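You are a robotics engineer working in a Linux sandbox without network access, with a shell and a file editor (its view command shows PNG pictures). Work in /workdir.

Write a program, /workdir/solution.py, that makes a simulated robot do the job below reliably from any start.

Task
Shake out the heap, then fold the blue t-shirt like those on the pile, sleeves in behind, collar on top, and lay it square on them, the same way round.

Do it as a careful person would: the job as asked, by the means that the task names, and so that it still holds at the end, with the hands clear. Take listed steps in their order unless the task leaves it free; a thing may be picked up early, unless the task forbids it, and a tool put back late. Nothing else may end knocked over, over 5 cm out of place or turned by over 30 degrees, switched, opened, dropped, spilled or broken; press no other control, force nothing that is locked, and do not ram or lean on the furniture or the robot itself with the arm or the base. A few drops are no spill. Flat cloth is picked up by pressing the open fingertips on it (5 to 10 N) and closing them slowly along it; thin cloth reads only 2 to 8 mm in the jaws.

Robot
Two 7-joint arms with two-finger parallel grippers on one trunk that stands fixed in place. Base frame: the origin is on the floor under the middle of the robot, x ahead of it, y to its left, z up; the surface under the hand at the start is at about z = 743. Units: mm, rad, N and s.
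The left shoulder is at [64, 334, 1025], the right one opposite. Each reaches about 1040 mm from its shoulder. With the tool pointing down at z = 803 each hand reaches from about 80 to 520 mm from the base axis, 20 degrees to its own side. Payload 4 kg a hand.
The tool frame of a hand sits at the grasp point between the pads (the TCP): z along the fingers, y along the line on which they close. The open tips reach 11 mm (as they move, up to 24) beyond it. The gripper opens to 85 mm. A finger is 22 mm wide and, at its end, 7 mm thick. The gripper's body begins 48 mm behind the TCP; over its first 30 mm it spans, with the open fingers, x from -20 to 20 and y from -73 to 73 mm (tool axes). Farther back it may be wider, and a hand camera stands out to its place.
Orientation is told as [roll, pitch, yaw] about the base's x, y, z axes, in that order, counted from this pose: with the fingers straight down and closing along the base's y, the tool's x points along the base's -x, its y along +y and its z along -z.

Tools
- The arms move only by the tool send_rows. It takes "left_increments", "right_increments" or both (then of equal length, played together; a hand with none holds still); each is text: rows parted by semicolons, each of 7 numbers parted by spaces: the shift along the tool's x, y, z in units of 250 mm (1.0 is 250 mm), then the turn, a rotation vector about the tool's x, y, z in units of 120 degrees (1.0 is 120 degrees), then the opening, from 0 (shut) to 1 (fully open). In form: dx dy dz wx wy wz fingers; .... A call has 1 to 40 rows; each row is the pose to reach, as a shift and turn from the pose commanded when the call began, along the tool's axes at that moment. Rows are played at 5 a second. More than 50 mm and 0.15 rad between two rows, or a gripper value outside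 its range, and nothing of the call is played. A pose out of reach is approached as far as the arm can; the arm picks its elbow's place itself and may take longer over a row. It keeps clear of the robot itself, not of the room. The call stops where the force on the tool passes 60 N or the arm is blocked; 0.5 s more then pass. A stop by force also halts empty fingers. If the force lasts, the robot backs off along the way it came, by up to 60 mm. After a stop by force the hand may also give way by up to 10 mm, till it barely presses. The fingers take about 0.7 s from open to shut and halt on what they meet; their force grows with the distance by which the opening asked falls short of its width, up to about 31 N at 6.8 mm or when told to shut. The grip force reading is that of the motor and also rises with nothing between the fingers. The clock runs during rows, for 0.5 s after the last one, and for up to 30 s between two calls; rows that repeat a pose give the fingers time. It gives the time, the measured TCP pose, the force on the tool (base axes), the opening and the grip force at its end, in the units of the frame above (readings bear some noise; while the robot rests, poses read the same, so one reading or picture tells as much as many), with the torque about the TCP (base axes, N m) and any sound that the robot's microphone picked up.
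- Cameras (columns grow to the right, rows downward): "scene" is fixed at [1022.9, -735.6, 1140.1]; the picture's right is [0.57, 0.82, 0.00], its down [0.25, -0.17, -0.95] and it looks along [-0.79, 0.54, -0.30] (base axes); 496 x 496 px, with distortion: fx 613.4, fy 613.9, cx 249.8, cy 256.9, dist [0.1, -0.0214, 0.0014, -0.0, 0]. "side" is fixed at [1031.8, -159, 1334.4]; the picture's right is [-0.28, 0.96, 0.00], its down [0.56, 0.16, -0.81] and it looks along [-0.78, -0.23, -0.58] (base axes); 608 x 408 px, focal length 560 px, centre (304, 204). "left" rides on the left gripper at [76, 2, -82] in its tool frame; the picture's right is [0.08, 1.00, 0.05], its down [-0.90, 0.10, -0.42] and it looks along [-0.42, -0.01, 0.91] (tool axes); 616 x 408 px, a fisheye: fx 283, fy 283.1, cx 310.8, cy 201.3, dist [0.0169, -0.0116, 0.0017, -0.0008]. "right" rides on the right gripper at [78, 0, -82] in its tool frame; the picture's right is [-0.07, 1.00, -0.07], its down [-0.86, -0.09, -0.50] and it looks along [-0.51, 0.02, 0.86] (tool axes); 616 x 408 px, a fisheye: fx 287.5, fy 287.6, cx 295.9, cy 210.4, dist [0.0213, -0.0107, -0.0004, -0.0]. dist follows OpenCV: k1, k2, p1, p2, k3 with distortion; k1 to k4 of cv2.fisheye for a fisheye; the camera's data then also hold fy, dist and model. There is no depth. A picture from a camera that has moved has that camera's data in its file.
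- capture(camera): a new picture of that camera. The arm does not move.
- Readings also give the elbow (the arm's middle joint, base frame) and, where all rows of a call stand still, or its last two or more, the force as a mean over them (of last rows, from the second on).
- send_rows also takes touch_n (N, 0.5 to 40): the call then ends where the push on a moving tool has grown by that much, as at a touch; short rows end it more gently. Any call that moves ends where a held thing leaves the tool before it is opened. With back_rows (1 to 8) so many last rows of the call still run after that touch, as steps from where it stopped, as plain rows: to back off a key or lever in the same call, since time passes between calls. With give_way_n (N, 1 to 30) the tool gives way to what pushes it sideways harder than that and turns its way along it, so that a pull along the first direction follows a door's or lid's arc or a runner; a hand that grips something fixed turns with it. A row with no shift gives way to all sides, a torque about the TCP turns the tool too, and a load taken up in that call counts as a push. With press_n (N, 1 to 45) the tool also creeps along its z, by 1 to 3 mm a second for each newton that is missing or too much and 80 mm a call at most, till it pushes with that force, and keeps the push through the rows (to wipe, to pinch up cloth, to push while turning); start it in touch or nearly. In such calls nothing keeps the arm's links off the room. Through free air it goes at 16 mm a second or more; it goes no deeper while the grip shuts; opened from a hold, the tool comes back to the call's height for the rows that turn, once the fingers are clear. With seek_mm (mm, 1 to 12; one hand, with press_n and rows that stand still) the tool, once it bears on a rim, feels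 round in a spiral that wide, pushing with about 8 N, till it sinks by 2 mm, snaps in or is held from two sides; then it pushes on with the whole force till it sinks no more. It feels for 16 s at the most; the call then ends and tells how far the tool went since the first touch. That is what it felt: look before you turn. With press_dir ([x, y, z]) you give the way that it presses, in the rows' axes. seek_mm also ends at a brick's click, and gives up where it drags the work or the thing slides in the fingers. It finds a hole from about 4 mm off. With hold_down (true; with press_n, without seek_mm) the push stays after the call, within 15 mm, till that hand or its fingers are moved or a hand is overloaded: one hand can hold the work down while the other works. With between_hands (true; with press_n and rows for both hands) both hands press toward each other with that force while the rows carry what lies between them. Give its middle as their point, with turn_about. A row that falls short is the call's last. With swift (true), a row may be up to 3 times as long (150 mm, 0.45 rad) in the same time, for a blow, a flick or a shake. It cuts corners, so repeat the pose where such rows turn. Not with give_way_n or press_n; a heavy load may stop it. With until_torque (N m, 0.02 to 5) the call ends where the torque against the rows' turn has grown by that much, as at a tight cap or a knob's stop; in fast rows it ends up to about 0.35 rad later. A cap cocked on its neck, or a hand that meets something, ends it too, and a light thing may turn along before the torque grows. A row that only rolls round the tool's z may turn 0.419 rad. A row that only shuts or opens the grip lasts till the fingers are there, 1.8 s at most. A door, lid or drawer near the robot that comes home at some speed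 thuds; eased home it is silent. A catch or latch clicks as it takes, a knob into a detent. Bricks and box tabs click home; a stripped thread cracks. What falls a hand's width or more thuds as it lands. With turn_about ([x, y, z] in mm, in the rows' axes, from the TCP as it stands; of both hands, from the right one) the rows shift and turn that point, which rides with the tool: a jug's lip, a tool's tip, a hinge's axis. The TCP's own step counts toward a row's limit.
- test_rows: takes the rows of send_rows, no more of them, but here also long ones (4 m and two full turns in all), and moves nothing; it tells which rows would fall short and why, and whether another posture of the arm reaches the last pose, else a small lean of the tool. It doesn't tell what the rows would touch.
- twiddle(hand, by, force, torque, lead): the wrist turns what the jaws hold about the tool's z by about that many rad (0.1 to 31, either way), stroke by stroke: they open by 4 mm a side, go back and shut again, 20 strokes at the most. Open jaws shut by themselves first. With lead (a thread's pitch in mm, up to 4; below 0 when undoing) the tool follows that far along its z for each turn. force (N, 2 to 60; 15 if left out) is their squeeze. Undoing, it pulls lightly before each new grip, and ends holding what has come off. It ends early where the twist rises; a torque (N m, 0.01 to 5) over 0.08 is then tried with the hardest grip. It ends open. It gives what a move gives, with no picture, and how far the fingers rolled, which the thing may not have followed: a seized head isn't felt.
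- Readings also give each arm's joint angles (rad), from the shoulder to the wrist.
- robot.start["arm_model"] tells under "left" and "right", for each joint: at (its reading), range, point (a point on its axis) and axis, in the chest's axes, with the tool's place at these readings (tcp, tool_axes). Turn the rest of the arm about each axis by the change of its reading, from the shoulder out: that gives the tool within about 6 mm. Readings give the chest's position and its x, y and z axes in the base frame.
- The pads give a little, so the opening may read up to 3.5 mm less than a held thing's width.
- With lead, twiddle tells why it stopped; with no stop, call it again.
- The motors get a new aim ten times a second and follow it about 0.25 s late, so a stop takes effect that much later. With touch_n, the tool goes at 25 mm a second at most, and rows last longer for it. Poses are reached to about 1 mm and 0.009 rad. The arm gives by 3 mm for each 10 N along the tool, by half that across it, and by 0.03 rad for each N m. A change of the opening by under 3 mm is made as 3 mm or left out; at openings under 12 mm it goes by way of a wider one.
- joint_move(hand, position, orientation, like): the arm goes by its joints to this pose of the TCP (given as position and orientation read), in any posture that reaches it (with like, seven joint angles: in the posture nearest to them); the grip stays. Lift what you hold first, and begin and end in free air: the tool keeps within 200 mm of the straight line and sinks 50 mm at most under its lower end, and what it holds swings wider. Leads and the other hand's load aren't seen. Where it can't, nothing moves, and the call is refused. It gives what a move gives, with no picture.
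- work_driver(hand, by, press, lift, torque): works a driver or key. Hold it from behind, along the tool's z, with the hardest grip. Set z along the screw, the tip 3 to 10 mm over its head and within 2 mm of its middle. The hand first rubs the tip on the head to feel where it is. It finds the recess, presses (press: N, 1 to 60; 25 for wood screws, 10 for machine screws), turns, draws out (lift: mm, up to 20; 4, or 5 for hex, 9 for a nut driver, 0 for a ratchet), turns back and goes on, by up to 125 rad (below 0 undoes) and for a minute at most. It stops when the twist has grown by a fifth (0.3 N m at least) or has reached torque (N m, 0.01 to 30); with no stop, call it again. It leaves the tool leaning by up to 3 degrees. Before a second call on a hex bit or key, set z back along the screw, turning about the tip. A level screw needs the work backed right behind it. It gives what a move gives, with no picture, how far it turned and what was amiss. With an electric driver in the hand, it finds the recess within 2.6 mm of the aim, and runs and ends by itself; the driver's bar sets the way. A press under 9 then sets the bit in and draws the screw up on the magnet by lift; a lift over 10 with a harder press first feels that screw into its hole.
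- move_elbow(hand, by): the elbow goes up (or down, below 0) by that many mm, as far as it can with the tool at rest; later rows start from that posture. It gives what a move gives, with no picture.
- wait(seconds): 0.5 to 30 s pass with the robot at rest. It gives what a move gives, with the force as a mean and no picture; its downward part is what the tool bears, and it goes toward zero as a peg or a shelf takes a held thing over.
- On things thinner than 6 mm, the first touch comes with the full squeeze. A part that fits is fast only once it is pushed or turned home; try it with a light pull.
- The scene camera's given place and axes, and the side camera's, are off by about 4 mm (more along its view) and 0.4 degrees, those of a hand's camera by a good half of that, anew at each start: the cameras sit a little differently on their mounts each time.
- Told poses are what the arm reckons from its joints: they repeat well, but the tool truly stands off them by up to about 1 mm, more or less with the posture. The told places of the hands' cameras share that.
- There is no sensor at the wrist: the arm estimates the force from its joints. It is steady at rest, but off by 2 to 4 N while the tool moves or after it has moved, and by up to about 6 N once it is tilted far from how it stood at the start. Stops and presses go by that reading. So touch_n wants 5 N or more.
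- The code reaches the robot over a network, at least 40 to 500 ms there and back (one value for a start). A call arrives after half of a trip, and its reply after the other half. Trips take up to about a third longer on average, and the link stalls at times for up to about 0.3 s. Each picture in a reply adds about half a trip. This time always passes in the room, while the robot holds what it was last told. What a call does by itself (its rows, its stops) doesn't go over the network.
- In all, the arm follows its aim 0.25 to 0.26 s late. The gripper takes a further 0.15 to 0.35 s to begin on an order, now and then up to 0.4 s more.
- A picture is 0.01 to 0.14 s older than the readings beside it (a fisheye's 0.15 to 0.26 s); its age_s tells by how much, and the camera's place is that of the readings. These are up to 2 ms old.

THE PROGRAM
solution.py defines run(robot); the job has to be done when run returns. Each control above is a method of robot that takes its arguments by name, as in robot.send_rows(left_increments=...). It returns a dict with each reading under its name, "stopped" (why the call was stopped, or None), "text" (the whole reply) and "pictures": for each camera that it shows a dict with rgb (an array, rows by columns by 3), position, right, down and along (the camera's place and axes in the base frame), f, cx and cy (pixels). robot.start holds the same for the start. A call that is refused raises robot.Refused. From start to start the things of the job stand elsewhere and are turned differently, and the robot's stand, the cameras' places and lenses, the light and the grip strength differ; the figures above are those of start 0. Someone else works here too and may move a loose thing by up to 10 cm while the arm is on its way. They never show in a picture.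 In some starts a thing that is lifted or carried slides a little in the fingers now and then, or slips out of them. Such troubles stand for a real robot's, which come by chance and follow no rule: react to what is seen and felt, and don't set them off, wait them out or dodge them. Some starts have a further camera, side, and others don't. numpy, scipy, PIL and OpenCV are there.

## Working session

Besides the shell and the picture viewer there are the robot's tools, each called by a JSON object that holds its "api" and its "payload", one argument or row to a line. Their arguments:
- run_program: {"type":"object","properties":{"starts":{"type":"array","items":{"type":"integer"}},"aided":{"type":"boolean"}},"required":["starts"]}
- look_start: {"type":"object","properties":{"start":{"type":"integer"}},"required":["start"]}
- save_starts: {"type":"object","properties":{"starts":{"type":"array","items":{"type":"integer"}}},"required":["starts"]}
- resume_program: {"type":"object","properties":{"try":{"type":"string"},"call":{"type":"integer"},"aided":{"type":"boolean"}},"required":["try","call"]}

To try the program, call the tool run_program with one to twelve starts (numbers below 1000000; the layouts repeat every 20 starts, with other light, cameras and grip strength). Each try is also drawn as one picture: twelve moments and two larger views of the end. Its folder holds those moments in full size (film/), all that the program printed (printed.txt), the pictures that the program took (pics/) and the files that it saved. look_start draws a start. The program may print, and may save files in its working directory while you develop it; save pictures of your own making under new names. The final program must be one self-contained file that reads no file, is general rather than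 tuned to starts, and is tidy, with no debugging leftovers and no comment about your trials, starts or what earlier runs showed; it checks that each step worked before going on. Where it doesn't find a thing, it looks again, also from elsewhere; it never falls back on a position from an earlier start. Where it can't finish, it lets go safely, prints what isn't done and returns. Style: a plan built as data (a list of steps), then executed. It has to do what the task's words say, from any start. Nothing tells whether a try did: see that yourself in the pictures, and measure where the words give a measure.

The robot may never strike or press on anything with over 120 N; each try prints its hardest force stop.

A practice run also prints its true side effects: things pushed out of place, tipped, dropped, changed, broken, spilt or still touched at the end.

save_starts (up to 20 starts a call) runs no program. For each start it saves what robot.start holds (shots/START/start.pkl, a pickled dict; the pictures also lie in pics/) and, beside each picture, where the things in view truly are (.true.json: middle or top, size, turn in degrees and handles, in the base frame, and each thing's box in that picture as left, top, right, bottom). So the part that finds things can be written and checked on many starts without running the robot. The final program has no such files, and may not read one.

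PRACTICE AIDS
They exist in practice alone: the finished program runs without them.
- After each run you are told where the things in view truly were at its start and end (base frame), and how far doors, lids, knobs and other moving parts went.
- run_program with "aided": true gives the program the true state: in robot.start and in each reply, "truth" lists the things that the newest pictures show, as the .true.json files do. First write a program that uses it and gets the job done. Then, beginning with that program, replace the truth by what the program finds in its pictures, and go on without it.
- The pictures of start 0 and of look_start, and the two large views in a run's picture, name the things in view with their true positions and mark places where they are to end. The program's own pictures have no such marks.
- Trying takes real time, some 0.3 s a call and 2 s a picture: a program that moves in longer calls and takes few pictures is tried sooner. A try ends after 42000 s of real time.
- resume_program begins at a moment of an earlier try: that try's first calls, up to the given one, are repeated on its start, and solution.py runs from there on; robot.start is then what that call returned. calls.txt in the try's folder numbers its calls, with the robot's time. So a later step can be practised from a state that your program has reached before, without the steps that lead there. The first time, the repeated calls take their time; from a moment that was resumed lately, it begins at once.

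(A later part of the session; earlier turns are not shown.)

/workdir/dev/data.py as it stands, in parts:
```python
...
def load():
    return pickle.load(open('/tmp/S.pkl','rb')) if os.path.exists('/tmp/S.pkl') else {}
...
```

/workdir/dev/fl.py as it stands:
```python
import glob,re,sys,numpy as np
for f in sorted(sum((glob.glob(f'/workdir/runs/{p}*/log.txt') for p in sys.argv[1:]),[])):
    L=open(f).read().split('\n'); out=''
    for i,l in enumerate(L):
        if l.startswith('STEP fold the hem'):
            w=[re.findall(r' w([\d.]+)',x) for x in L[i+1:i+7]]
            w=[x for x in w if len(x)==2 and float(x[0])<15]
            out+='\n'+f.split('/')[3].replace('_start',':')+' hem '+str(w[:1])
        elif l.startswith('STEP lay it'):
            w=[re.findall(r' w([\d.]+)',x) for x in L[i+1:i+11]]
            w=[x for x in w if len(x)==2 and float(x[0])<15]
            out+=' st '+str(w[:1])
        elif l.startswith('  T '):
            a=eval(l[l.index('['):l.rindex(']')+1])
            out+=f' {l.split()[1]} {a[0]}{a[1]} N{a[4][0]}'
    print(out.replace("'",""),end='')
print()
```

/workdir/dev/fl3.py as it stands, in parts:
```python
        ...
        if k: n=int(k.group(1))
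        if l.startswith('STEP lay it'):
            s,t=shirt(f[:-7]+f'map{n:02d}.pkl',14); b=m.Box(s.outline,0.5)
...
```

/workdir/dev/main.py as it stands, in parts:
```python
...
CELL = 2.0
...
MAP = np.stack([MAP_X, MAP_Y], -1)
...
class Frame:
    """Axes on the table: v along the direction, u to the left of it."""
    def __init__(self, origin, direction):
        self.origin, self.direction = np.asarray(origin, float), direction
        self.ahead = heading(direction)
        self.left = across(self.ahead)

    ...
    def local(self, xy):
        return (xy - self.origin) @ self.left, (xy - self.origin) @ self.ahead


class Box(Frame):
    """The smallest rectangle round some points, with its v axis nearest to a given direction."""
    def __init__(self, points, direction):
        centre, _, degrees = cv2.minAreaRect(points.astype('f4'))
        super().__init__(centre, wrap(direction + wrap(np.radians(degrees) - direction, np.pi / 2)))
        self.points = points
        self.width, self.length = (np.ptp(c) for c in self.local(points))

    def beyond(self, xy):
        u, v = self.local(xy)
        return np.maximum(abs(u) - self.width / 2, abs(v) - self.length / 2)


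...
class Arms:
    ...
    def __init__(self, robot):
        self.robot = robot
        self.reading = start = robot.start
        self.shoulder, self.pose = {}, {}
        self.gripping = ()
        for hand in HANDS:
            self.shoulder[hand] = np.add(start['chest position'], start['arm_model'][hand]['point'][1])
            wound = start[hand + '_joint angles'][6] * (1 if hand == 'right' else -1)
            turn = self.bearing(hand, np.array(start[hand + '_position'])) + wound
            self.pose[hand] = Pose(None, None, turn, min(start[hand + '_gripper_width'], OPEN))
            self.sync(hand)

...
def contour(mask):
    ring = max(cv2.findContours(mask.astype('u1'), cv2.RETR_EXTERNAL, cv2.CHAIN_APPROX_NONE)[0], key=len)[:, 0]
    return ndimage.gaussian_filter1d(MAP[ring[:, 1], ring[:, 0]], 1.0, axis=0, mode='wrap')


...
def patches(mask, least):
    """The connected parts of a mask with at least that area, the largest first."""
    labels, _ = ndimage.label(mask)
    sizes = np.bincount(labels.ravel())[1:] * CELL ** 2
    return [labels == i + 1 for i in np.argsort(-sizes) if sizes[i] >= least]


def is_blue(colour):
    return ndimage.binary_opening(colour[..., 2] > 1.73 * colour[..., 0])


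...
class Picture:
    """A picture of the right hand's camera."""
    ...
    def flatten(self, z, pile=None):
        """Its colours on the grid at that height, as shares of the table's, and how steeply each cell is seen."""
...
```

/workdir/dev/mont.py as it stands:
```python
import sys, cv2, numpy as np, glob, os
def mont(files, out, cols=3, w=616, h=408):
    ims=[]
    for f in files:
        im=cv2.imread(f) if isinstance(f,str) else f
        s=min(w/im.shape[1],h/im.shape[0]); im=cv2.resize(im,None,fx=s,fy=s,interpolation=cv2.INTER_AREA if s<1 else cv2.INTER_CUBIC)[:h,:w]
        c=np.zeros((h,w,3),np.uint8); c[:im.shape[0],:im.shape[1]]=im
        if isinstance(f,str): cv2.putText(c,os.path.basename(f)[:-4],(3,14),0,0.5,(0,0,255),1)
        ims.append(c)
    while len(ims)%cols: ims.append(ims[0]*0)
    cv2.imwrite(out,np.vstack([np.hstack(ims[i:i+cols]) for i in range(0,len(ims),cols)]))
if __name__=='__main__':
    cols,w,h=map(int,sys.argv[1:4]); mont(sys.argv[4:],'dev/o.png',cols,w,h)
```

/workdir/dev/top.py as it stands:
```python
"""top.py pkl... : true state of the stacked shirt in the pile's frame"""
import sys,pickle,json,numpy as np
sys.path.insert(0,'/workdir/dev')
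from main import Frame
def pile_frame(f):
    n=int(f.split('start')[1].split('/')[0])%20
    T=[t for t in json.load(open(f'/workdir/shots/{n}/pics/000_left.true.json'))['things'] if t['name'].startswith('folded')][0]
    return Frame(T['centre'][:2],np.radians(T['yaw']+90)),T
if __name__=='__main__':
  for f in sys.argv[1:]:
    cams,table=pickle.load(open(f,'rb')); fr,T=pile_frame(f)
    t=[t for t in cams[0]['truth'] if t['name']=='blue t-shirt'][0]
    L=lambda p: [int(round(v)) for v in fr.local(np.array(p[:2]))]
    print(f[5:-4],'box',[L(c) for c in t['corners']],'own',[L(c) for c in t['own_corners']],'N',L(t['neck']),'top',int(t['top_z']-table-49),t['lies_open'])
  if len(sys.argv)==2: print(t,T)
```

View /workdir/dev/o.png

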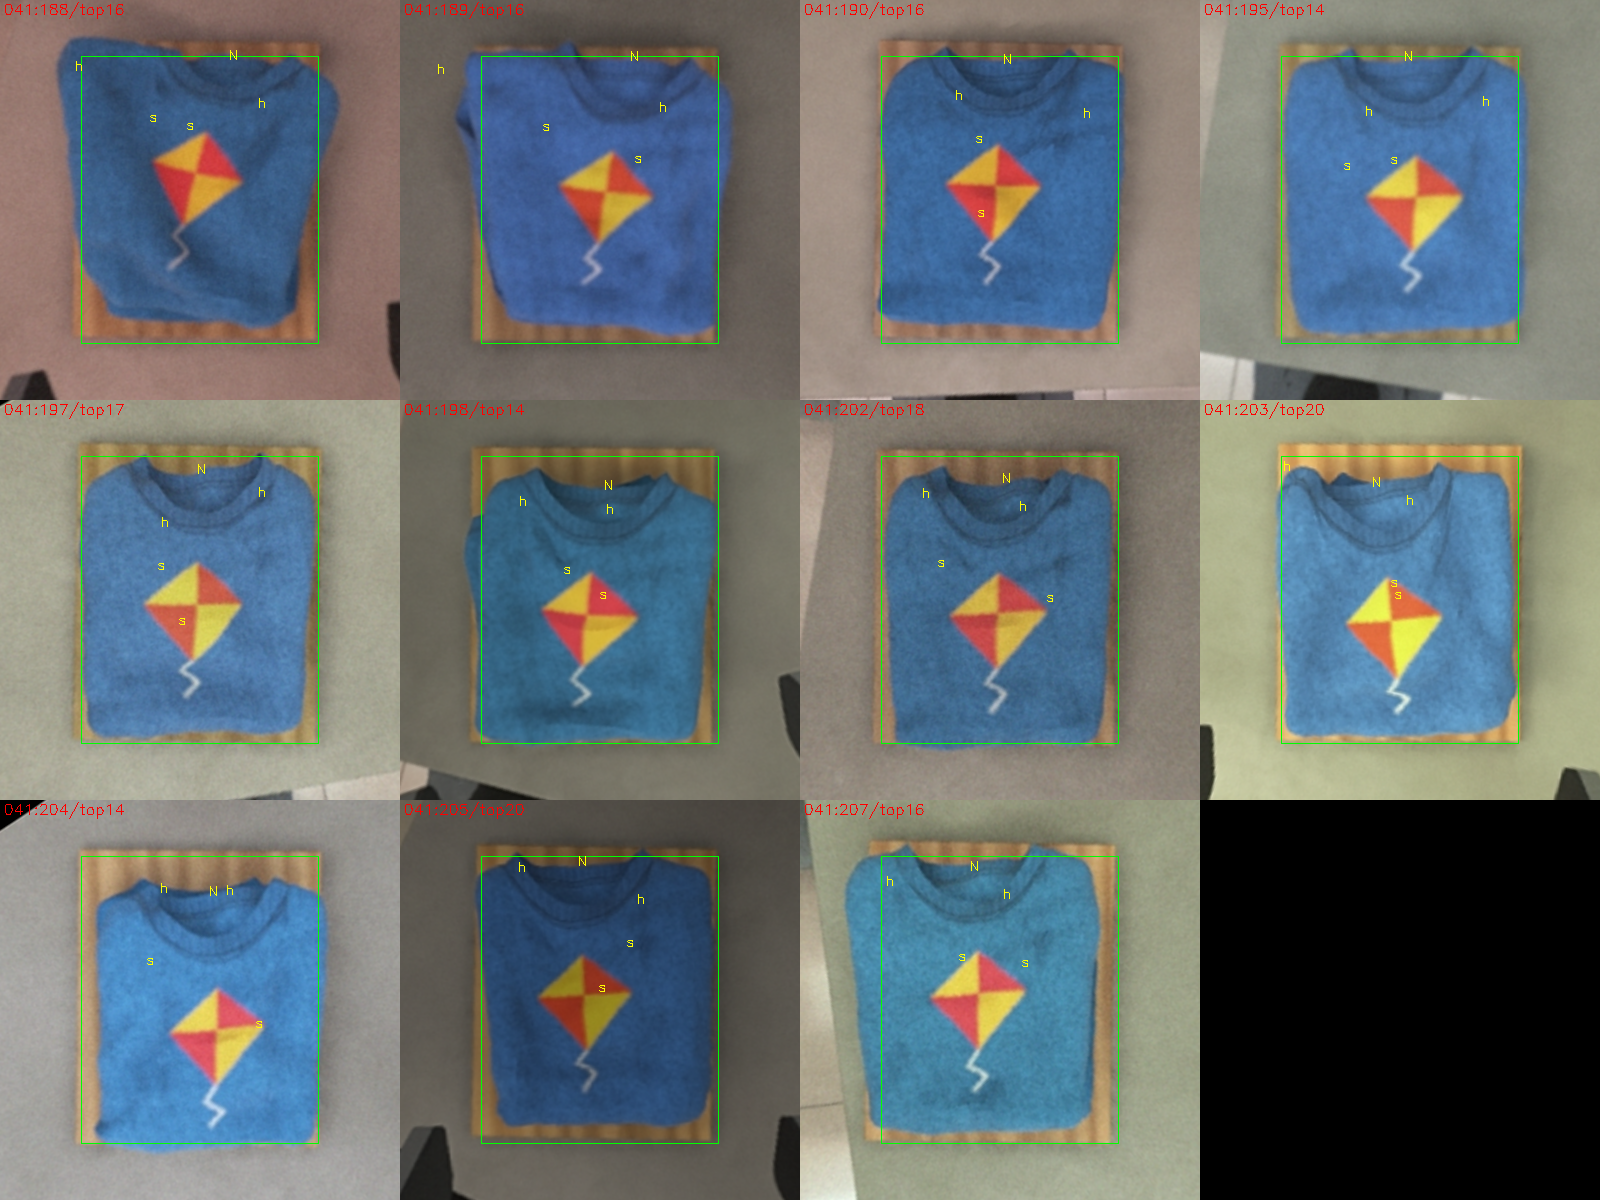

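```bash
cd /workdir; for b in 036 037 038 039 040; do python3 dev/fl.py $b; done | grep "st \[\[" | cut -c1-220; python3 dev/pk.py 6 300 runs/041_start*
```

```text
036:106 hem [[4.3, 6.5]] hem [-14, -92, -32][-27, -106, -37] N6 st [[8.6, 7.9]] above [37, 135, -12][-33, 144, -19] N15 laid [36, 89, 17][-48, 91, 14] N4
036:111 hem [[6.0, 6.5]] hem [43, -108, -37][2, -92, -41] N-2 st [[7.5, 7.5]] above [96, 121, -4][-16, 145, -2] N3 laid [113, 87, -3][-20, 82, 16] N-4
036:121 hem [[6.7, 5.5]] hem [4, -93, -43][-10, -84, -44] N4 st [[6.7, 8.4]] above [43, 124, -13][-19, 136, 9] N0 laid [50, 92, 6][-19, 65, 16] N3
036:124 hem [[3.6, 4.0]] hem [-2, -79, -43][-15, -79, -31] N-1 st [[6.8, 7.6]] above [49, 131, -2][-14, 136, 7] N-1 laid [57, 82, 6][-12, 74, 8] N1
036:125 hem [[3.3, 4.8]] hem [29, -94, -39][-1, -77, -39] N1 st [[7.5, 8.4]] above [48, 132, -4][-43, 134, 4] N-1 laid [53, 85, 10][-40, 74, 12] N2
036:128 hem [[2.9, 4.1]] hem [5, -85, -42][-53, -40, -36] N1 st [[7.2, 8.1]] above [44, 134, -12][-4, 147, 11] N10 laid [54, 96, 11][1, 70, 16] N15
036:128 hem [[6.7, 6.7]] hem [43, -83, -23][6, -68, -32] N0 st [[6.4, 7.2]] above [72, 137, 6][-20, 142, 12] N-6 laid [77, 74, 4][-31, 60, 14] N-13
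036:129 hem [[4.4, 4.4]] hem [1, -83, -37][-9, -61, -28] N5 st [[7.6, 8.8]] above [24, 127, -5][-21, 133, 12] N0 laid [38, 80, 5][-13, 57, 2] N14
036:129 hem [[4.8, 6.7]] hem [32, -99, -31][16, -83, -43] N0 st [[8.0, 7.6]] above [67, 122, -8][-11, 133, 3] N8 laid [76, 86, 3][-10, 75, 12] N14
036:130 hem [[6.1, 5.7]] hem [-8, -88, -37][-17, -92, -36] N4 st [[7.6, 7.6]] above [67, 136, -12][-57, 138, -12] N14 laid [72, 93, 12][-75, 88, 14] N12
036:130 hem [[2.7, 5.7]] hem [24, -97, -42][-10, -91, -41] N6 st [[7.1, 7.6]] above [57, 128, -9][-20, 138, 2] N0 laid [66, 86, 9][-18, 73, 13] N1
036:132 hem [[2.8, 5.2]] hem [54, -85, -28][-39, -111, -20] N11 st [[7.6, 6.8]] above [85, 126, 4][-51, 131, -21] N-7 laid [103, 73, 11][-56, 86, 12] N-7
036:132 hem [[2.8, 6.0]] hem [34, -77, -33][0, -91, -45] N16 st [[8.0, 6.8]] above [49, 109, 5][-46, 120, -10] N11 laid [58, 74, 10][-47, 70, 12] N19
036:136 hem [[1.4, 5.8]] hem [-6, -69, -36][-33, -81, -37] N-8 st [[7.6, 7.6]] above [22, 140, 8][-68, 140, 3] N-7 laid [31, 69, 17][-89, 66, 11] N0
036:137 hem [[6.5, 2.9]] hem [28, -114, -37][-35, -87, -36] N-7 st [[6.8, 8.4]] above [54, 132, -21][-80, 125, -4] N0 laid [62, 103, 17][-92, 73, 12] N0
036:137 hem [[4.0, 4.0]] hem [22, -91, -23][-43, -77, -14] N-13 st [[6.5, 6.8]] above [51, 132, -3][-41, 122, 2] N-23 laid [64, 81, 9][-29, 84, 8] N-17
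036:138 hem [[2.8, 4.5]] hem [9, -96, -40][-15, -77, -40] N0 st [[5.9, 6.6]] above [47, 136, -9][-27, 139, 6] N0 laid [57, 87, 10][-32, 73, 18] N4
038:140 hem [[4.1, 5.2]] hem [10, -96, -40][2, -82, -42] N-1 st [[7.1, 8.0]] above [51, 138, -9][-16, 136, 1] N0 laid [60, 84, 10][-11, 79, 19] N6
038:142 hem [[6.9, 3.2]] hem [17, -98, -40][-28, -94, -41] N-12 st [[8.1, 8.5]] above [24, 140, -6][-43, 137, 5] N-28 laid [26, 87, 9][-48, 76, 15] N-26
038:143 hem [[4.8, 4.4]] hem [-23, -74, -31][3, -81, -42] N2 st [[7.0, 8.1]] above [49, 137, 5][-12, 142, 4] N0 laid [53, 66, 8][-18, 75, 20] N7
038:148 hem [[3.9, 3.9]] hem [13, -81, -37][4, -81, -42] N-14 st [[7.3, 7.6]] above [19, 123, 6][-29, 140, 2] N-29 laid [29, 68, 8][-32, 74, 11] N-27
038:151 hem [[2.1, 3.9]] hem [1, -73, -5][-22, -96, -36] N-5 st [[7.3, 6.8]] above [75, 123, -22][-42, 139, -8] N-21 laid [92, 92, -2][-34, 85, 11] N-19
038:153 hem [[6.5, 6.1]] hem [9, -90, -40][-12, -91, -41] N-1 st [[7.6, 13.0]] above [88, 133, -9][-25, 131, -1] N-4 laid [98, 88, 0][-24, 76, 21] N3
038:153 hem [[7.2, 6.5]] hem [-1, -86, -40][-22, -90, -40] N-10 st [[7.9, 8.6]] above [70, 143, -11][-37, 134, -5] N-16 laid [75, 91, 5][-38, 85, 12] N-22
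038:155 hem [[4.0, 3.1]] hem [-5, -90, -37][-23, -83, -40] N-16 st [[5.5, 7.9]] above [86, 136, -6][-19, 139, 8] N-17 laid [104, 81, 7][-22, 71, 16] N-24
038:159 hem [[4.9, 4.9]] hem [-5, -100, -41][-29, -98, -40] N-7 st [[8.9, 8.4]] above [-2, 141, -5][-45, 136, -3] N-9 laid [4, 79, 23][-46, 86, 16] N-9
040:172 hem [[4.4, 4.4]] hem [22, -105, -45][0, -103, -42] N0 st [[7.2, 6.4]] above [58, 139, -15][-22, 146, -12] N1 laid [68, 98, 7][-20, 97, 9] N7
040:173 hem [[4.1, 4.8]] hem [43, -103, -15][-31, -76, -24] N-6 st [[6.7, 7.8]] above [63, 131, -18][-49, 132, 14] N-7 laid [65, 100, 11][-50, 71, 13] N-6
040:174 hem [[5.2, 3.8]] hem [10, -87, -42][-5, -71, -43] N0 st [[6.6, 8.4]] above [48, 134, -10][-26, 154, 3] N-6 laid [55, 94, 7][-28, 81, 10] N-2
040:175 hem [[4.8, 4.3]] hem [5, -85, -19][3, -78, -33] N-14 st [[6.7, 7.7]] above [35, 143, 0][-23, 139, 6] N-20 laid [43, 74, 13][-27, 75, 9] N-22
040:176 hem [[3.5, 1.9]] hem [13, -95, -25][-13, -87, -41] N-5 st [[7.2, 8.0]] above [38, 114, 3][-56, 143, -9] N-10 laid [52, 84, 6][-57, 91, 12] N-6
040:177 hem [[5.2, 3.2]] hem [34, -98, -35][-26, -85, -35] N0 st [[5.2, 6.8]] above [109, 129, -6][-40, 132, 0] N-4 laid [129, 78, -35][-37, 83, 14] N2
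040:178 hem [[5.3, 6.8]] hem [16, -94, -38][-14, -91, -40] N0 st [[7.1, 7.8]] above [64, 130, -13][-39, 146, 0] N-10 laid [81, 98, 13][-42, 84, 16] N-5
040:179 hem [[4.1, 5.3]] hem [8, -90, -15][5, -70, -39] N2 st [[8.4, 8.9]] above [23, 131, -5][0, 139, 17] N-3 laid [25, 83, 12][-5, 59, 23] N0
040:180 hem [[5.9, 2.5]] hem [2, -97, -25][9, -65, -19] N-3 st [[8.4, 9.2]] above [41, 137, -9][-20, 136, 16] N5 laid [51, 93, 8][-16, 56, 16] N10
040:182 hem [[5.9, 6.7]] hem [48, -110, -34][-12, -84, -41] N-4 st [[8.1, 7.8]] above [86, 128, -13][-25, 135, 5] N-7 laid [102, 96, 7][-27, 80, 10] N1
040:186 hem [[3.9, 5.3]] hem [11, -96, -42][-30, -77, -41] N5 st [[8.1, 7.1]] above [29, 136, -5][-29, 147, 8] N0 laid [30, 87, 13][-41, 78, 9] N-4
040:187 hem [[6.4, 2.5]] hem [41, -99, -27][-11, -93, -43] N6 st [[7.6, 5.6]] above [70, 127, -7][-6, 145, 3] N6 laid [99, 88, 3][-10, 83, 12] N12
```

View /workdir/dev/o.png

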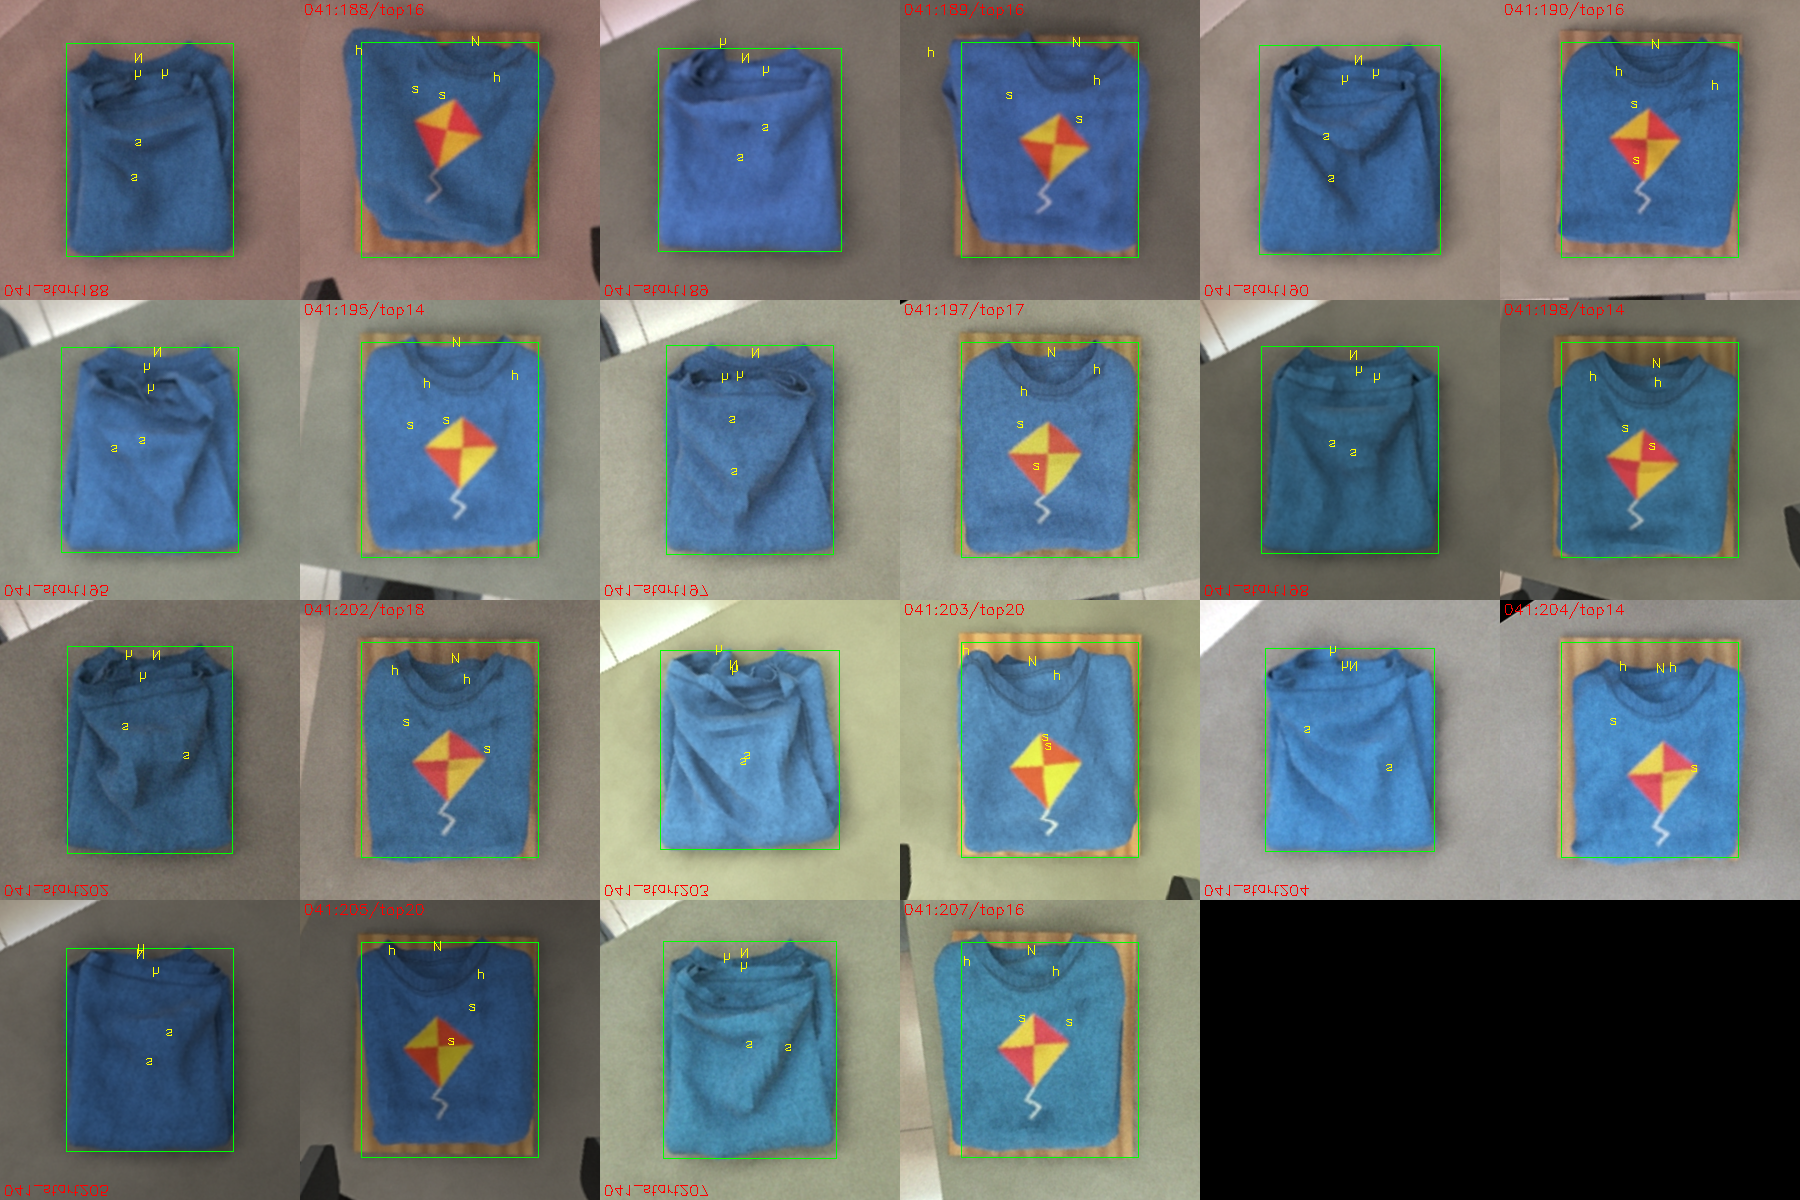

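```bash
cd /workdir; cat dev/top.py; python3 dev/top.py runs/041*/top*.pkl runs/040*/top*.pkl; for s in 188 189 207 197; do echo == $s; grep -A9 "^grips" runs/041_start$s/log.txt | cut -c1-200; done; grep -h "truth top" runs/04[01]*/log.txt | awk '{print $(NF-1), $NF}' | tr '\n' ';'
```

```text
"""top.py pkl... : true state of the stacked shirt in the pile's frame"""
import sys,pickle,json,numpy as np
sys.path.insert(0,'/workdir/dev')
from main import Frame
def pile_frame(f):
    n=int(f.split('start')[1].split('/')[0])%20
    T=[t for t in json.load(open(f'/workdir/shots/{n}/pics/000_left.true.json'))['things'] if t['name'].startswith('folded')][0]
    return Frame(T['centre'][:2],np.radians(T['yaw']+90)),T
if __name__=='__main__':
  for f in sys.argv[1:]:
    cams,table=pickle.load(open(f,'rb')); fr,T=pile_frame(f)
    t=[t for t in cams[0]['truth'] if t['name']=='blue t-shirt'][0]
    L=lambda p: [int(round(v)) for v in fr.local(np.array(p[:2]))]
    print(f[5:-4],'box',[L(c) for c in t['corners']],'own',[L(c) for c in t['own_corners']],'N',L(t['neck']),'top',int(t['top_z']-table-49),t['lies_open'])
  if len(sys.argv)==2: print(t,T)
041_start188/top16 box [[88, -73], [-70, -104], [-110, 90], [101, 127]] own [[97, 107], [-49, 77], [8, 60], [37, 66]] N [-26, 115] top 44 0.29
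041_start189/top16 box [[-90, -104], [-110, 95], [127, 104], [81, -85]] own [[127, 104], [-50, 74], [-31, 33], [43, 59]] N [-27, 115] top 35 0.32
041_start190/top16 box [[-79, -104], [-97, 99], [85, 101], [100, -92]] own [[33, 84], [-69, 69], [16, 49], [15, -10]] N [-5, 112] top 38 0.29
041_start195/top14 box [[81, -102], [-97, -93], [-97, 101], [87, 105]] own [[25, 71], [-68, 79], [4, 32], [42, 28]] N [-6, 115] top 36 0.3
041_start197/top17 box [[-79, -102], [-91, 95], [91, 89], [87, -110]] own [[28, 62], [-49, 86], [31, 28], [14, -16]] N [-1, 104] top 45 0.27
041_start198/top14 box [[92, -110], [-77, -112], [-99, 75], [103, 67]] own [[62, 79], [-8, 72], [26, 24], [-2, 4]] N [-6, 92] top 34 0.28
041_start202/top18 box [[82, -111], [-80, -110], [-88, 93], [72, 100]] own [[60, 85], [-18, 75], [47, 30], [-40, 2]] N [-4, 97] top 38 0.27
041_start203/top20 box [[89, -109], [-84, -99], [-78, 99], [99, 100]] own [[91, 107], [-7, 80], [1, 5], [4, 14]] N [19, 94] top 38 0.28
041_start204/top14 box [[-89, -111], [-97, 81], [73, 75], [81, -111]] own [[29, 89], [-24, 88], [39, 31], [-47, -19]] N [-10, 87] top 43 0.26
041_start205/top20 box [[75, -105], [-85, -95], [-89, 100], [100, 101]] own [[63, 106], [-32, 80], [-24, 46], [-2, 10]] N [15, 111] top 36 0.28
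041_start207/top16 box [[-72, -98], [-77, 104], [105, 106], [99, -104]] own [[89, 94], [-6, 84], [30, 34], [-20, 30]] N [21, 107] top 36 0.28
040_start172/top17 box [[87, -104], [-72, -101], [-89, 104], [94, 102]] own [[72, 95], [-18, 93], [-23, 11], [44, 23]] N [6, 107] top 32 0.28
040_start173/top17 box [[87, -100], [-75, -106], [-80, 104], [107, 96]] own [[67, 98], [-51, 68], [46, 32], [-40, 8]] N [-5, 111] top 35 0.29
040_start174/top17 box [[86, -96], [-82, -111], [-97, 94], [78, 104]] own [[51, 87], [-33, 73], [-45, 33], [21, 47]] N [-9, 107] top 33 0.29
040_start176/top18 box [[-95, -93], [-83, 90], [98, 84], [90, -110]] own [[60, 73], [-52, 85], [-38, 26], [79, -2]] N [3, 95] top 33 0.29
040_start177/top16 box [[-86, -98], [-90, 101], [137, 76], [92, -105]] own [[137, 76], [-31, 81], [22, 42], [-19, 6]] N [6, 107] top 35 0.31
040_start179/top15 box [[82, -108], [-74, -117], [-81, 90], [84, 83]] own [[26, 71], [-8, 46], [29, -1], [38, -4]] N [0, 87] top 41 0.25
040_start180/top18 box [[-85, -118], [-85, 98], [72, 96], [77, -110]] own [[45, 82], [-21, 37], [-31, 40], [-12, 9]] N [2, 102] top 37 0.27
040_start182/top16 box [[91, -103], [-82, -106], [-80, 103], [113, 87]] own [[106, 95], [-25, 81], [22, 26], [-37, 16]] N [2, 106] top 34 0.29
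040_start186/top14 box [[-69, -105], [-117, 91], [74, 111], [97, -96]] own [[33, 84], [-40, 77], [-22, 47], [34, 14]] N [-1, 112] top 36 0.29
040_start187/top14 box [[-77, -95], [-85, 111], [107, 100], [90, -106]] own [[103, 88], [-6, 85], [-54, 12], [-9, 51]] N [20, 109] top 34 0.3
== 188
grips 65.54 -66.67 -3.41
  431 R3039 l[507, -426, 806] e1 F0.9 w48.1 J0.4,0.8,0.1 r[577, -538, 809] e1 F-1.3 w47.6 J0.3,1.0,-0.4 
  elbows 0.40 0.27 None
  434 R3052 l[507, -426, 771] e1 F-0.8 w48.1 J0.4,0.8,0.1 r[577, -538, 774] e2 F-1.5 w47.3 J0.3,0.9,-0.4 
  438 R3119 l[487, -439, 736] e10 F8.0 w4.4 J0.4,0.7,0.1 r[557, -552, 739] e11 F11.7 w7.5 J0.2,0.8,-0.4 
  445 R3309 l[707, 7, 952] e2 F0.7 w3.9 J-0.1,1.0,1.5 r[740, -121, 952] e3 F-2.3 w7.3 J0.2,1.5,-1.5 
  T above [[97, 131, -19], [-31, 148, 2], [13, 161, 28], [36, 139, 25], [0, 172, -37], [-60, 154, 167]] 190.56
  449 R3442 l[488, -50, 801] e0 F2.1 w3.9 J-1.0,-0.2,2.4 r[522, -178, 801] e2 F3.3 w7.5 J0.3,0.8,-1.4 
  T laid [[92, 100, -7], [-49, 76, 12], [8, 65, 19], [34, 63, 11], [-7, 118, -12], [-60, -71, 16]] 43.56
  452 R3536 l[488, -50, 801] e1 F2.5 w29.9 J-1.0,-0.2,2.4 r[522, -178, 801] e1 F0.7 w30.4 J0.3,0.8,-1.4 
== 189
grips 76.66 -75.16 1.37
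  514 R3115 l[526, -374, 809] e1 F1.7 w47.1 J0.4,0.7,0.3 r[599, -507, 812] e1 F-0.5 w48.3 J0.2,1.0,-0.6 
  elbows 0.32 0.23 None
  519 R3125 l[526, -374, 774] e1 F0.8 w47.1 J0.3,0.6,0.3 r[599, -507, 777] e1 F0.6 w48.3 J0.2,0.9,-0.6 
  522 R3203 l[505, -386, 739] e11 F10.1 w5.3 J0.3,0.6,0.3 r[578, -519, 742] e11 F12.7 w8.4 J0.2,0.8,-0.5 
  530 R3424 l[720, 57, 956] e1 F1.8 w4.2 J-0.0,1.2,1.5 r[739, -93, 956] e1 F0.5 w7.6 J0.2,1.5,-1.7 
  T above [[112, 127, -25], [-25, 141, 8], [-17, 153, 51], [37, 144, 37], [-8, 186, -27], [-77, 154, 167]] 196.09
  535 R3553 l[495, 28, 805] e1 F1.9 w4.6 J-0.4,0.5,2.3 r[515, -122, 805] e2 F2.7 w8.0 J0.2,0.8,-1.7 
  T laid [[123, 108, -43], [-46, 77, 15], [-28, 39, 24], [41, 62, 12], [-17, 119, -4], [-77, -71, 16]] 44.09
  537 R3642 l[495, 28, 805] e1 F1.7 w30.0 J-0.4,0.5,2.3 r[515, -122, 805] e0 F-0.2 w29.6 J0.2,0.8,-1.7 
== 207
grips 68.55 -71.19 -5.29
  391 R2854 l[581, -234, 803] e1 F-0.3 w48.2 J0.2,0.4,0.5 r[651, -355, 805] e1 F0.4 w47.9 J-0.2,1.0,-1.1 
  elbows 0.20 -0.16 None
  394 R2871 l[581, -234, 768] e1 F-1.4 w48.2 J0.2,0.4,0.5 r[651, -355, 770] e1 F1.4 w47.9 J-0.1,1.0,-1.1 
  398 R2978 l[560, -246, 733] e12 F9.7 w4.3 J0.2,0.3,0.5 r[630, -368, 735] e11 F12.4 w6.5 J-0.1,0.9,-1.1 
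  405 R3141 l[731, 167, 951] e1 F1.0 w3.6 J-0.0,1.6,1.6 r[731, 28, 951] e0 F0.7 w6.1 J-0.1,1.3,-2.0 
  T above [[55, 137, -17], [-20, 135, 5], [13, 148, 52], [-31, 160, 61], [-1, 167, -32], [-61, 156, 167]] 193.80
  409 R3268 l[505, 167, 800] e2 F1.6 w4.0 J-0.1,0.9,2.3 r[505, 28, 800] e3 F2.2 w6.1 J-0.1,1.0,-2.3 
  T laid [[83, 94, 7], [-14, 84, 10], [24, 36, 14], [-25, 37, 21], [19, 113, 1], [-61, -69, 16]] 40.80
  410 R3310 l[505, 167, 800] e1 F-0.8 w29.9 J-0.1,0.9,2.3 r[505, 28, 800] e1 F-1.1 w29.9 J-0.1,1.0,-2.3 
== 197
grips 66.89 -67.31 -0.87
  480 R3228 l[559, -344, 799] e2 F-0.7 w48.0 J0.4,0.7,0.4 r[616, -466, 802] e0 F-0.2 w47.7 J0.2,1.0,-0.7 
  elbows 0.29 0.23 None
  484 R3243 l[559, -344, 764] e2 F-0.2 w48.0 J0.3,0.6,0.3 r[616, -466, 767] e0 F-1.0 w47.7 J0.2,0.9,-0.7 
  486 R3329 l[538, -354, 729] e12 F8.5 w6.9 J0.3,0.5,0.3 r[594, -476, 732] e11 F12.4 w7.2 J0.2,0.8,-0.7 
  493 R3522 l[669, 8, 945] e1 F-0.3 w6.0 J-0.1,1.3,1.5 r[661, -126, 945] e2 F-0.5 w6.9 J0.3,1.5,-1.8 
  T above [[19, 116, 10], [-38, 144, -7], [20, 134, 47], [16, 173, 96], [-5, 161, -32], [-65, 155, 167]] 196.83
  497 R3629 l[443, 21, 794] e2 F2.1 w6.0 J-0.4,0.5,2.3 r[436, -113, 794] e2 F3.5 w7.2 J0.2,0.7,-1.9 
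  T laid [[30, 68, 15], [-45, 90, 10], [33, 34, 17], [19, -8, 41], [8, 113, 4], [-65, -70, 16]] 48.83
  499 R3677 l[443, 21, 794] e0 F0.2 w30.0 J-0.4,0.5,2.3 r[436, -113, 794] e1 F-0.3 w30.0 J0.2,0.7,-1.9 
0.28 813.00;0.29 826.00;0.29 827.00;0.29 823.00;0.31 818.00;0.25 835.00;0.27 828.00;0.29 817.00;0.29 822.00;0.30 821.00;0.29 834.00;0.32 828.00;0.29 837.00;0.30 823.00;0.27 828.00;0.28 824.00;0.27 820.00;0.28 835.00;0.26 823.00;0.28 817.00;0.28 823.00;
```

```bash
cd /workdir; grep -c "^untwist" runs/04[01]*/log.txt runs/03[689]*/log.txt | grep -v ":0"; grep -B1 -h "^untwist" runs/04[01]*/log.txt runs/03[689]*/log.txt | cut -c1-200 | head -70; tail -5 runs/041_start201/calls.txt | cut -c1-300; grep -n joint_move runs/041_start201/calls.txt | cut -c1-400
```

```text
runs/040_start174/log.txt:1
runs/041_start188/log.txt:1
runs/041_start203/log.txt:1
runs/041_start204/log.txt:1
runs/041_start205/log.txt:1
runs/036_start128/log.txt:1
runs/036_start129/log.txt:1
runs/036_start132/log.txt:1
runs/038_start153/log.txt:4
runs/039_start161/log.txt:1
runs/039_start166/log.txt:1
runs/039_start169/log.txt:1
  496 R3720 l[463, 294, 1044] e1 F-1.5 w85.0 J-1.4,-1.5,2.6 r[566, -110, 1074] e1 F2.3 w85.0 J-0.4,1.1,-0.1 
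untwist left [0.101, 0.239, 0.028, 1.55, -0.012, 1.361, 0.026] None
--
  458 R3583 l[464, 293, 1040] e1 F0.1 w85.3 J-1.4,-1.5,2.6 r[539, -118, 1070] e2 F-1.9 w85.3 J-0.0,1.0,0.0 
untwist left [0.059, 0.246, -0.035, 1.559, 0.005, 1.34, 0.01] None
--
  635 R4491 l[464, 294, 1048] e3 F-0.7 w84.7 J-1.4,-1.5,2.6 r[559, -53, 1078] e1 F-0.1 w85.3 J-0.5,1.1,-0.2 
untwist left [0.045, 0.232, -0.042, 1.559, 0.002, 1.351, 0.017] None
--
  121 R1097 l[464, 293, 1030] e2 F-1.1 w85.1 J1.2,1.4,0.4 r[502, -110, 1060] e0 F0.9 w85.1 J-0.2,1.0,-0.0 
untwist left [0.136, 0.253, 0.056, 1.59, -0.009, 1.307, 0.014] None
--
  592 R4558 l[464, 294, 1032] e3 F1.5 w84.7 J-1.5,-1.6,2.5 r[502, -78, 1062] e2 F-0.7 w85.1 J-0.1,1.0,-0.0 
untwist left [0.108, 0.246, 0.028, 1.576, -0.009, 1.323, 0.026] None
--
  590 R4190 l[463, 294, 1041] e3 F-0.6 w85.3 J0.3,1.3,0.1 r[531, -266, 1071] e2 F2.2 w83.2 J1.2,1.1,0.4 
untwist right [0.15, 0.14, 0.033, 1.649, -0.021, 1.002, 0.042] None
--
  1547 R8319 l[464, 293, 1043] e0 F-1.2 w85.3 J0.4,1.4,0.1 r[527, -432, 1073] e1 F-1.2 w85.3 J1.7,1.1,-0.4 
untwist right [-0.026, 0.141, 0.223, 1.637, -0.051, 1.016, 0.066] None
--
  838 R5773 l[464, 294, 1031] e1 F0.1 w85.2 J0.4,1.3,0.1 r[571, -389, 1061] e1 F-3.4 w85.2 J1.4,1.2,0.6 
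untwist right [0.101, 0.234, 0.284, 1.559, -0.096, 1.014, 0.098] None
--
  522 R3078 l[463, 294, 1042] e2 F0.2 w85.3 J0.3,1.3,0.1 r[477, -626, 1072] e1 F-1.8 w85.3 J1.2,1.1,0.4 
untwist right [-0.103, 0.251, 0.682, 1.548, -0.229, 1.065, 0.204] None
--
  838 R4547 l[463, 294, 1042] e2 F1.1 w85.3 J0.2,1.3,0.1 r[419, -577, 1072] e1 F-2.4 w85.3 J1.5,1.0,0.2 
untwist right [0.026, 0.045, 0.667, 1.754, -0.042, 1.014, 0.047] None
--
  856 R4636 l[463, 294, 1042] e2 F0.9 w85.3 J0.2,1.3,0.1 r[410, -568, 1072] e1 F-0.6 w85.3 J1.3,1.0,-0.0 
untwist right [0.51, -0.016, 1.122, 1.799, 0.005, 1.002, 0.017] None
--
  878 R4711 l[463, 294, 1042] e2 F0.6 w85.3 J0.2,1.3,0.1 r[405, -551, 1072] e1 F-1.1 w85.3 J1.2,1.0,-0.2 
untwist right [0.045, -0.037, 0.604, 1.824, 0.024, 0.998, -0.017] None
--
  540 R3043 l[463, 294, 1035] e2 F0.2 w85.3 J0.8,1.4,0.3 r[394, -402, 1065] e2 F0.9 w85.3 J-2.2,1.1,-0.4 
untwist right [-0.197, -0.176, 0.023, 1.963, -0.003, 1.007, 0.028] None
--
  352 R2503 l[463, 294, 1037] e2 F-0.7 w85.2 J0.5,1.3,0.1 r[514, -491, 1067] e1 F-1.7 w85.2 J1.3,1.1,0.4 
untwist right [-0.037, 0.152, 0.367, 1.644, -0.084, 1.004, 0.096] None
--
  514 R3455 l[464, 294, 1043] e1 F-0.7 w85.2 J0.6,1.4,0.2 r[516, -444, 1073] e1 F3.6 w85.2 J1.6,1.2,0.6 
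untwist right [-0.016, 0.124, 0.274, 1.656, -0.056, 1.021, 0.07] None
243 499.2 s capture
244 501.1 s send_rows
245 502.5 s send_rows
246 504.1 s send_rows
247 508.3 s send_rows
```

```bash
cd /workdir; for d in runs/04[01]*; do echo -n "${d#runs/} "; grep "T laid" $d/log.txt | sed 's/.*\], \(\[[^]]*\]\), \[[^]]*\]\] \(.*\)/laidN \1 \2/' | tr '\n' ' '; ls $d/top*.pkl >/dev/null 2>&1 && python3 dev/top.py $d/top*.pkl $d/top*.pkl | head -1 | sed 's/.* N /N /' | tr '\n' ' '; grep "^pile" $d/log.txt | tail -2 | sed 's/pile \[[^]]*\] [-0-9.]* //; s/\[.*//' | tr '\n' '|'; grep "^packet" $d/log.txt | sed 's/.*\] //'; done; python3 dev/top.py runs/041_start197/top17.pkl | tail -1
```

```text
040_start172 laidN [7, 118, 2] 42.63 N [6, 107] top 32 0.28 175.96 213.20 773.58 |182.64 211.90 811.31 |2.39 179.81 210.36 0.93
040_start173 laidN [-6, 122, 0] 38.80 N [-5, 111] top 35 0.29 176.87 215.39 784.92 |193.06 219.48 819.60 |3.08 185.82 216.31 0.94
040_start174 laidN [-2, 118, 0] 40.83 N [-9, 107] top 33 0.29 176.51 213.57 790.71 |185.59 215.89 825.25 |-2.88 184.32 222.08 0.91
040_start175 laidN [-22, 120, 3] 42.70 174.91 213.74 782.47 |176.03 214.31 781.34 |9.16 183.85 224.45 0.88
040_start176 laidN [-6, 114, 5] 41.53 N [3, 95] top 33 0.29 177.44 214.62 784.41 |200.21 212.09 816.50 |-0.51 198.74 208.47 0.91
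040_start177 laidN [2, 125, 0] 37.72 N [6, 107] top 35 0.31 178.04 216.83 772.83 |205.64 219.55 811.05 |3.85 191.22 221.80 0.89
040_start178 laidN [-5, 114, 3] 42.09 176.74 215.07 783.53 |178.65 215.88 782.47 |-0.44 192.18 216.15 0.90
040_start179 laidN [0, 104, 5] 46.51 N [0, 87] top 41 0.25 178.18 214.84 783.93 |161.91 210.07 830.05 |3.86 175.10 210.88 0.92
040_start180 laidN [10, 122, -4] 48.28 N [2, 102] top 37 0.27 175.96 215.57 782.75 |171.78 222.01 823.58 |-1.40 175.26 210.57 0.91
040_start182 laidN [1, 119, 0] 41.53 N [2, 106] top 34 0.29 176.36 216.06 773.77 |187.09 216.26 814.99 |1.00 185.09 218.39 0.92
040_start186 laidN [-4, 119, 0] 44.64 N [-1, 112] top 36 0.29 177.72 215.56 779.44 |195.92 222.71 819.50 |-0.25 190.99 221.72 0.90
040_start187 laidN [12, 113, 0] 43.81 N [20, 109] top 34 0.3 178.00 215.76 777.97 |192.60 218.21 814.30 |-0.13 194.42 210.06 0.91
041_start188 laidN [-7, 118, -12] 43.56 N [-26, 115] top 44 0.29 178.97 216.55 780.74 |224.08 219.47 813.84 |5.83 175.71 223.92 0.91
041_start189 laidN [-17, 119, -4] 44.09 N [-27, 115] top 35 0.32 177.82 217.28 783.45 |217.87 219.86 820.79 |1.85 192.39 215.20 0.90
041_start190 laidN [-2, 113, 4] 45.14 N [-5, 112] top 38 0.29 180.11 216.57 789.99 |187.94 214.27 832.63 |4.93 191.22 221.23 0.89
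041_start195 laidN [0, 117, -1] 48.83 N [-6, 115] top 36 0.3 176.48 214.74 776.47 |186.83 217.27 819.88 |-1.27 188.35 218.01 0.89
041_start197 laidN [8, 113, 4] 48.83 N [-1, 104] top 45 0.27 176.49 215.30 776.31 |177.76 212.07 820.94 |-3.51 177.72 218.66 0.94
041_start198 laidN [0, 113, 4] 43.32 N [-6, 92] top 34 0.28 177.39 214.99 781.14 |194.42 211.92 821.57 |2.50 186.51 218.14 0.89
041_start201 laidN [4, 106, 6] 47.80 177.95 217.10 770.83 |178.84 215.61 772.98 |3.57 191.66 211.72 0.90
041_start202 laidN [-3, 108, 3] 47.55 N [-4, 97] top 38 0.27 175.91 214.61 774.63 |174.37 218.37 814.13 |3.95 175.61 219.88 0.92
041_start203 laidN [16, 102, 6] 43.64 N [19, 94] top 38 0.28 177.15 214.27 790.19 |183.64 208.34 828.16 |5.22 189.30 210.17 0.90
041_start204 laidN [-8, 94, 16] 46.88 N [-10, 87] top 43 0.26 178.34 215.10 770.66 |178.03 211.20 811.83 |7.87 178.60 215.82 0.92
041_start205 laidN [14, 113, 2] 43.68 N [15, 111] top 36 0.28 175.78 215.20 768.58 |186.36 215.36 805.39 |0.05 177.50 213.81 0.94
041_start207 laidN [19, 113, 1] 40.80 N [21, 107] top 36 0.28 174.00 213.87 785.00 |192.80 217.76 823.73 |5.04 182.09 227.81 0.90
{'name': 'blue t-shirt', 'centre': [500.0, -45.0, 799.0], 'corners': [[402.0, -124.0, 794.0], [597.0, -149.0, 782.0], [604.0, 33.0, 794.0], [405.0, 42.0, 794.0]], 'top_z': 828.0, 'own_corners': [[573.0, -28.0, 794.0], [591.0, -107.0, 790.0], [539.0, -23.0, 795.0], [494.0, -37.0, 820.0]], 'lies_open': 0.27, 'neck': [613.0, -60.0, 785.0]} {'name': 'folded blue t-shirt', 'centre': [509.0, -52.0, 773.0], 'size': [189.0, 229.0, 21.0], 'yaw': -94.0, 'tilt': 0, 'foot_top_z': [762.0, 783.0], 'box': [219, 182, 360, 321]}
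```

```bash
cd /workdir; cat dev/rl.py; cat > dev/rim.py <<'EOF'
"""rim.py dirs...: side profiles of the stacked shirt"""
import sys,glob,pickle,re,numpy as np,cv2
sys.path.insert(0,'/workdir/dev')
import main as M
from main import *
class T: pass
def pic(c):
    p=Picture.__new__(Picture); p.camera=c; p.eye=np.array(c['position'])
    t=T(); t.p,t.axes=c['tool']; t.gap=c['gap']; p.tool=t; return p
tiles=[]
for d in sys.argv[1:]:
    L=open(d+'/log.txt').read().split('\n')
    seat=float([l for l in L if l.startswith('table')][0].split()[2])
    rims=sorted(glob.glob(d+'/rim*.pkl'),key=lambda f:int(re.findall(r'rim(\d+)',f)[0]))[1:]
    for f in rims:
        g=[i for i,l in enumerate(L) if l.startswith('STEP lay it')][0]
        l=[l for l in L[g:] if l.startswith('pile')][0] if not any(x.startswith('STEP take') for x in L) else [l for l in L[:g] if l.startswith('pile')][-1]
        n=[float(x) for x in re.findall(r'-?\d+\.?\d*',l)]
        box=Box.__new__(Box); Frame.__init__(box,n[:2],np.radians(n[2])); box.width,box.length=n[3:5]
        cams,_=pickle.load(open(f,'rb')); out=[]; halves=[]
        for side,c in zip((1,-1),cams):
            col=pic(c).flatten(seat)[0]
            cloth=patches(is_blue(col)&(box.beyond(MAP)<100),3000)[0]
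            u,v=box.local(contour(cloth))
            prof=np.array([np.max(side*u[abs(v-s)<8]) for s in np.arange(-90,91,15)])-box.width/2
            out.append(f'{max(side*u)-box.width/2:5.1f} own {max(side*u)-box.width/2-np.median(prof):5.1f}')
            U,V=np.meshgrid(np.arange(150,-150,-1.),np.arange(150,-150,-1.))
            xy=box.origin+U[...,None]*box.left+V[...,None]*box.ahead
            im=cv2.remap(np.clip(col*130,0,255).astype('u1'),((MAP[0,0,1]-xy[...,1])/CELL).astype('f4'),((MAP[0,0,0]-xy[...,0])/CELL).astype('f4'),cv2.INTER_LINEAR)
            halves.append(im[:,:150] if side==1 else im[:,150:])
        im=np.ascontiguousarray(np.hstack(halves)[...,::-1])
        cv2.rectangle(im,(int(150-box.width/2),int(150-box.length/2)),(int(150+box.width/2),int(150+box.length/2)),(0,255,0),1)
        cv2.putText(im,f[5:-4].replace('_start',':'),(2,12),0,.45,(0,0,255),1); cv2.putText(im,' '.join(out).replace('own','/'),(2,294),0,.45,(0,0,255),1); tiles.append(im)
        print(f,*out)
while len(tiles)%6: tiles.append(tiles[0]*0)
cv2.imwrite('/workdir/dev/o.png',np.vstack([np.hstack(tiles[i:i+6]) for i in range(0,len(tiles),6)]))
EOF
python3 dev/rim.py runs/040* runs/041*
```

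```text
"""reload a saved survey as a Shirt"""
import sys,pickle,numpy as np
sys.path.insert(0,'/workdir/dev')
import main as m
from scipy import ndimage
class Tool: pass
def pics(f):
    cams,table=pickle.load(open(f,'rb')); out=[]
    for c in cams:
        p=m.Picture.__new__(m.Picture); p.camera=c; p.eye=np.array(c['position']); p.tool=Tool(); p.tool.p,p.tool.axes=c['tool']; p.tool.gap=c['gap']; p.truth=c['truth']; out.append(p)
    return out,table
def shirt(f,h=6):
    P,table=pics(f); t=[t for t in P[-1].truth if t['name']=='blue t-shirt'][0]
    colour,_=m.mosaic([p.flatten(table+h) for p in P])
    mask=[k for k in m.patches(ndimage.binary_fill_holes(m.is_blue(colour)),3000) if k[m.to_cell(np.array(t['centre'][:2]))]][0]
    return m.Shirt(mask,colour),t
runs/040_start172/rim18.pkl  12.5 own   3.4   4.7 own   5.6
runs/040_start173/rim18.pkl  17.9 own   5.7   4.0 own   5.1
runs/040_start174/rim18.pkl   2.8 own   0.6  15.5 own   9.4
runs/040_start176/rim19.pkl  19.3 own   3.7  10.4 own   0.5
runs/040_start177/rim17.pkl  42.1 own  16.5   3.0 own   1.2
runs/040_start179/rim16.pkl   2.0 own   1.0   1.6 own   3.1
runs/040_start180/rim19.pkl   3.1 own   1.1   5.4 own   4.6
runs/040_start182/rim17.pkl  21.2 own   6.8   4.1 own   2.0
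runs/040_start186/rim15.pkl   3.9 own   3.0  30.0 own  15.7
runs/040_start187/rim15.pkl  24.0 own  10.0   4.0 own   2.0
runs/041_start188/rim17.pkl  22.4 own  14.9  27.6 own  26.3
runs/041_start189/rim17.pkl  36.6 own  20.9  22.7 own  10.0
runs/041_start190/rim17.pkl   7.2 own   4.7  11.4 own   4.2
runs/041_start195/rim15.pkl   4.1 own   1.3  12.9 own   1.8
runs/041_start197/rim18.pkl   5.9 own   1.3   3.3 own   5.7
runs/041_start198/rim15.pkl  15.8 own   6.3  10.8 own   7.2
runs/041_start202/rim19.pkl   3.9 own   0.8   1.6 own   1.9
runs/041_start203/rim21.pkl  11.5 own   4.9   2.4 own   1.5
runs/041_start204/rim15.pkl   0.7 own   0.9  11.3 own   2.1
runs/041_start205/rim21.pkl   9.3 own   5.6   6.2 own   1.2
runs/041_start207/rim17.pkl  26.0 own   5.4   3.8 own   3.9
```

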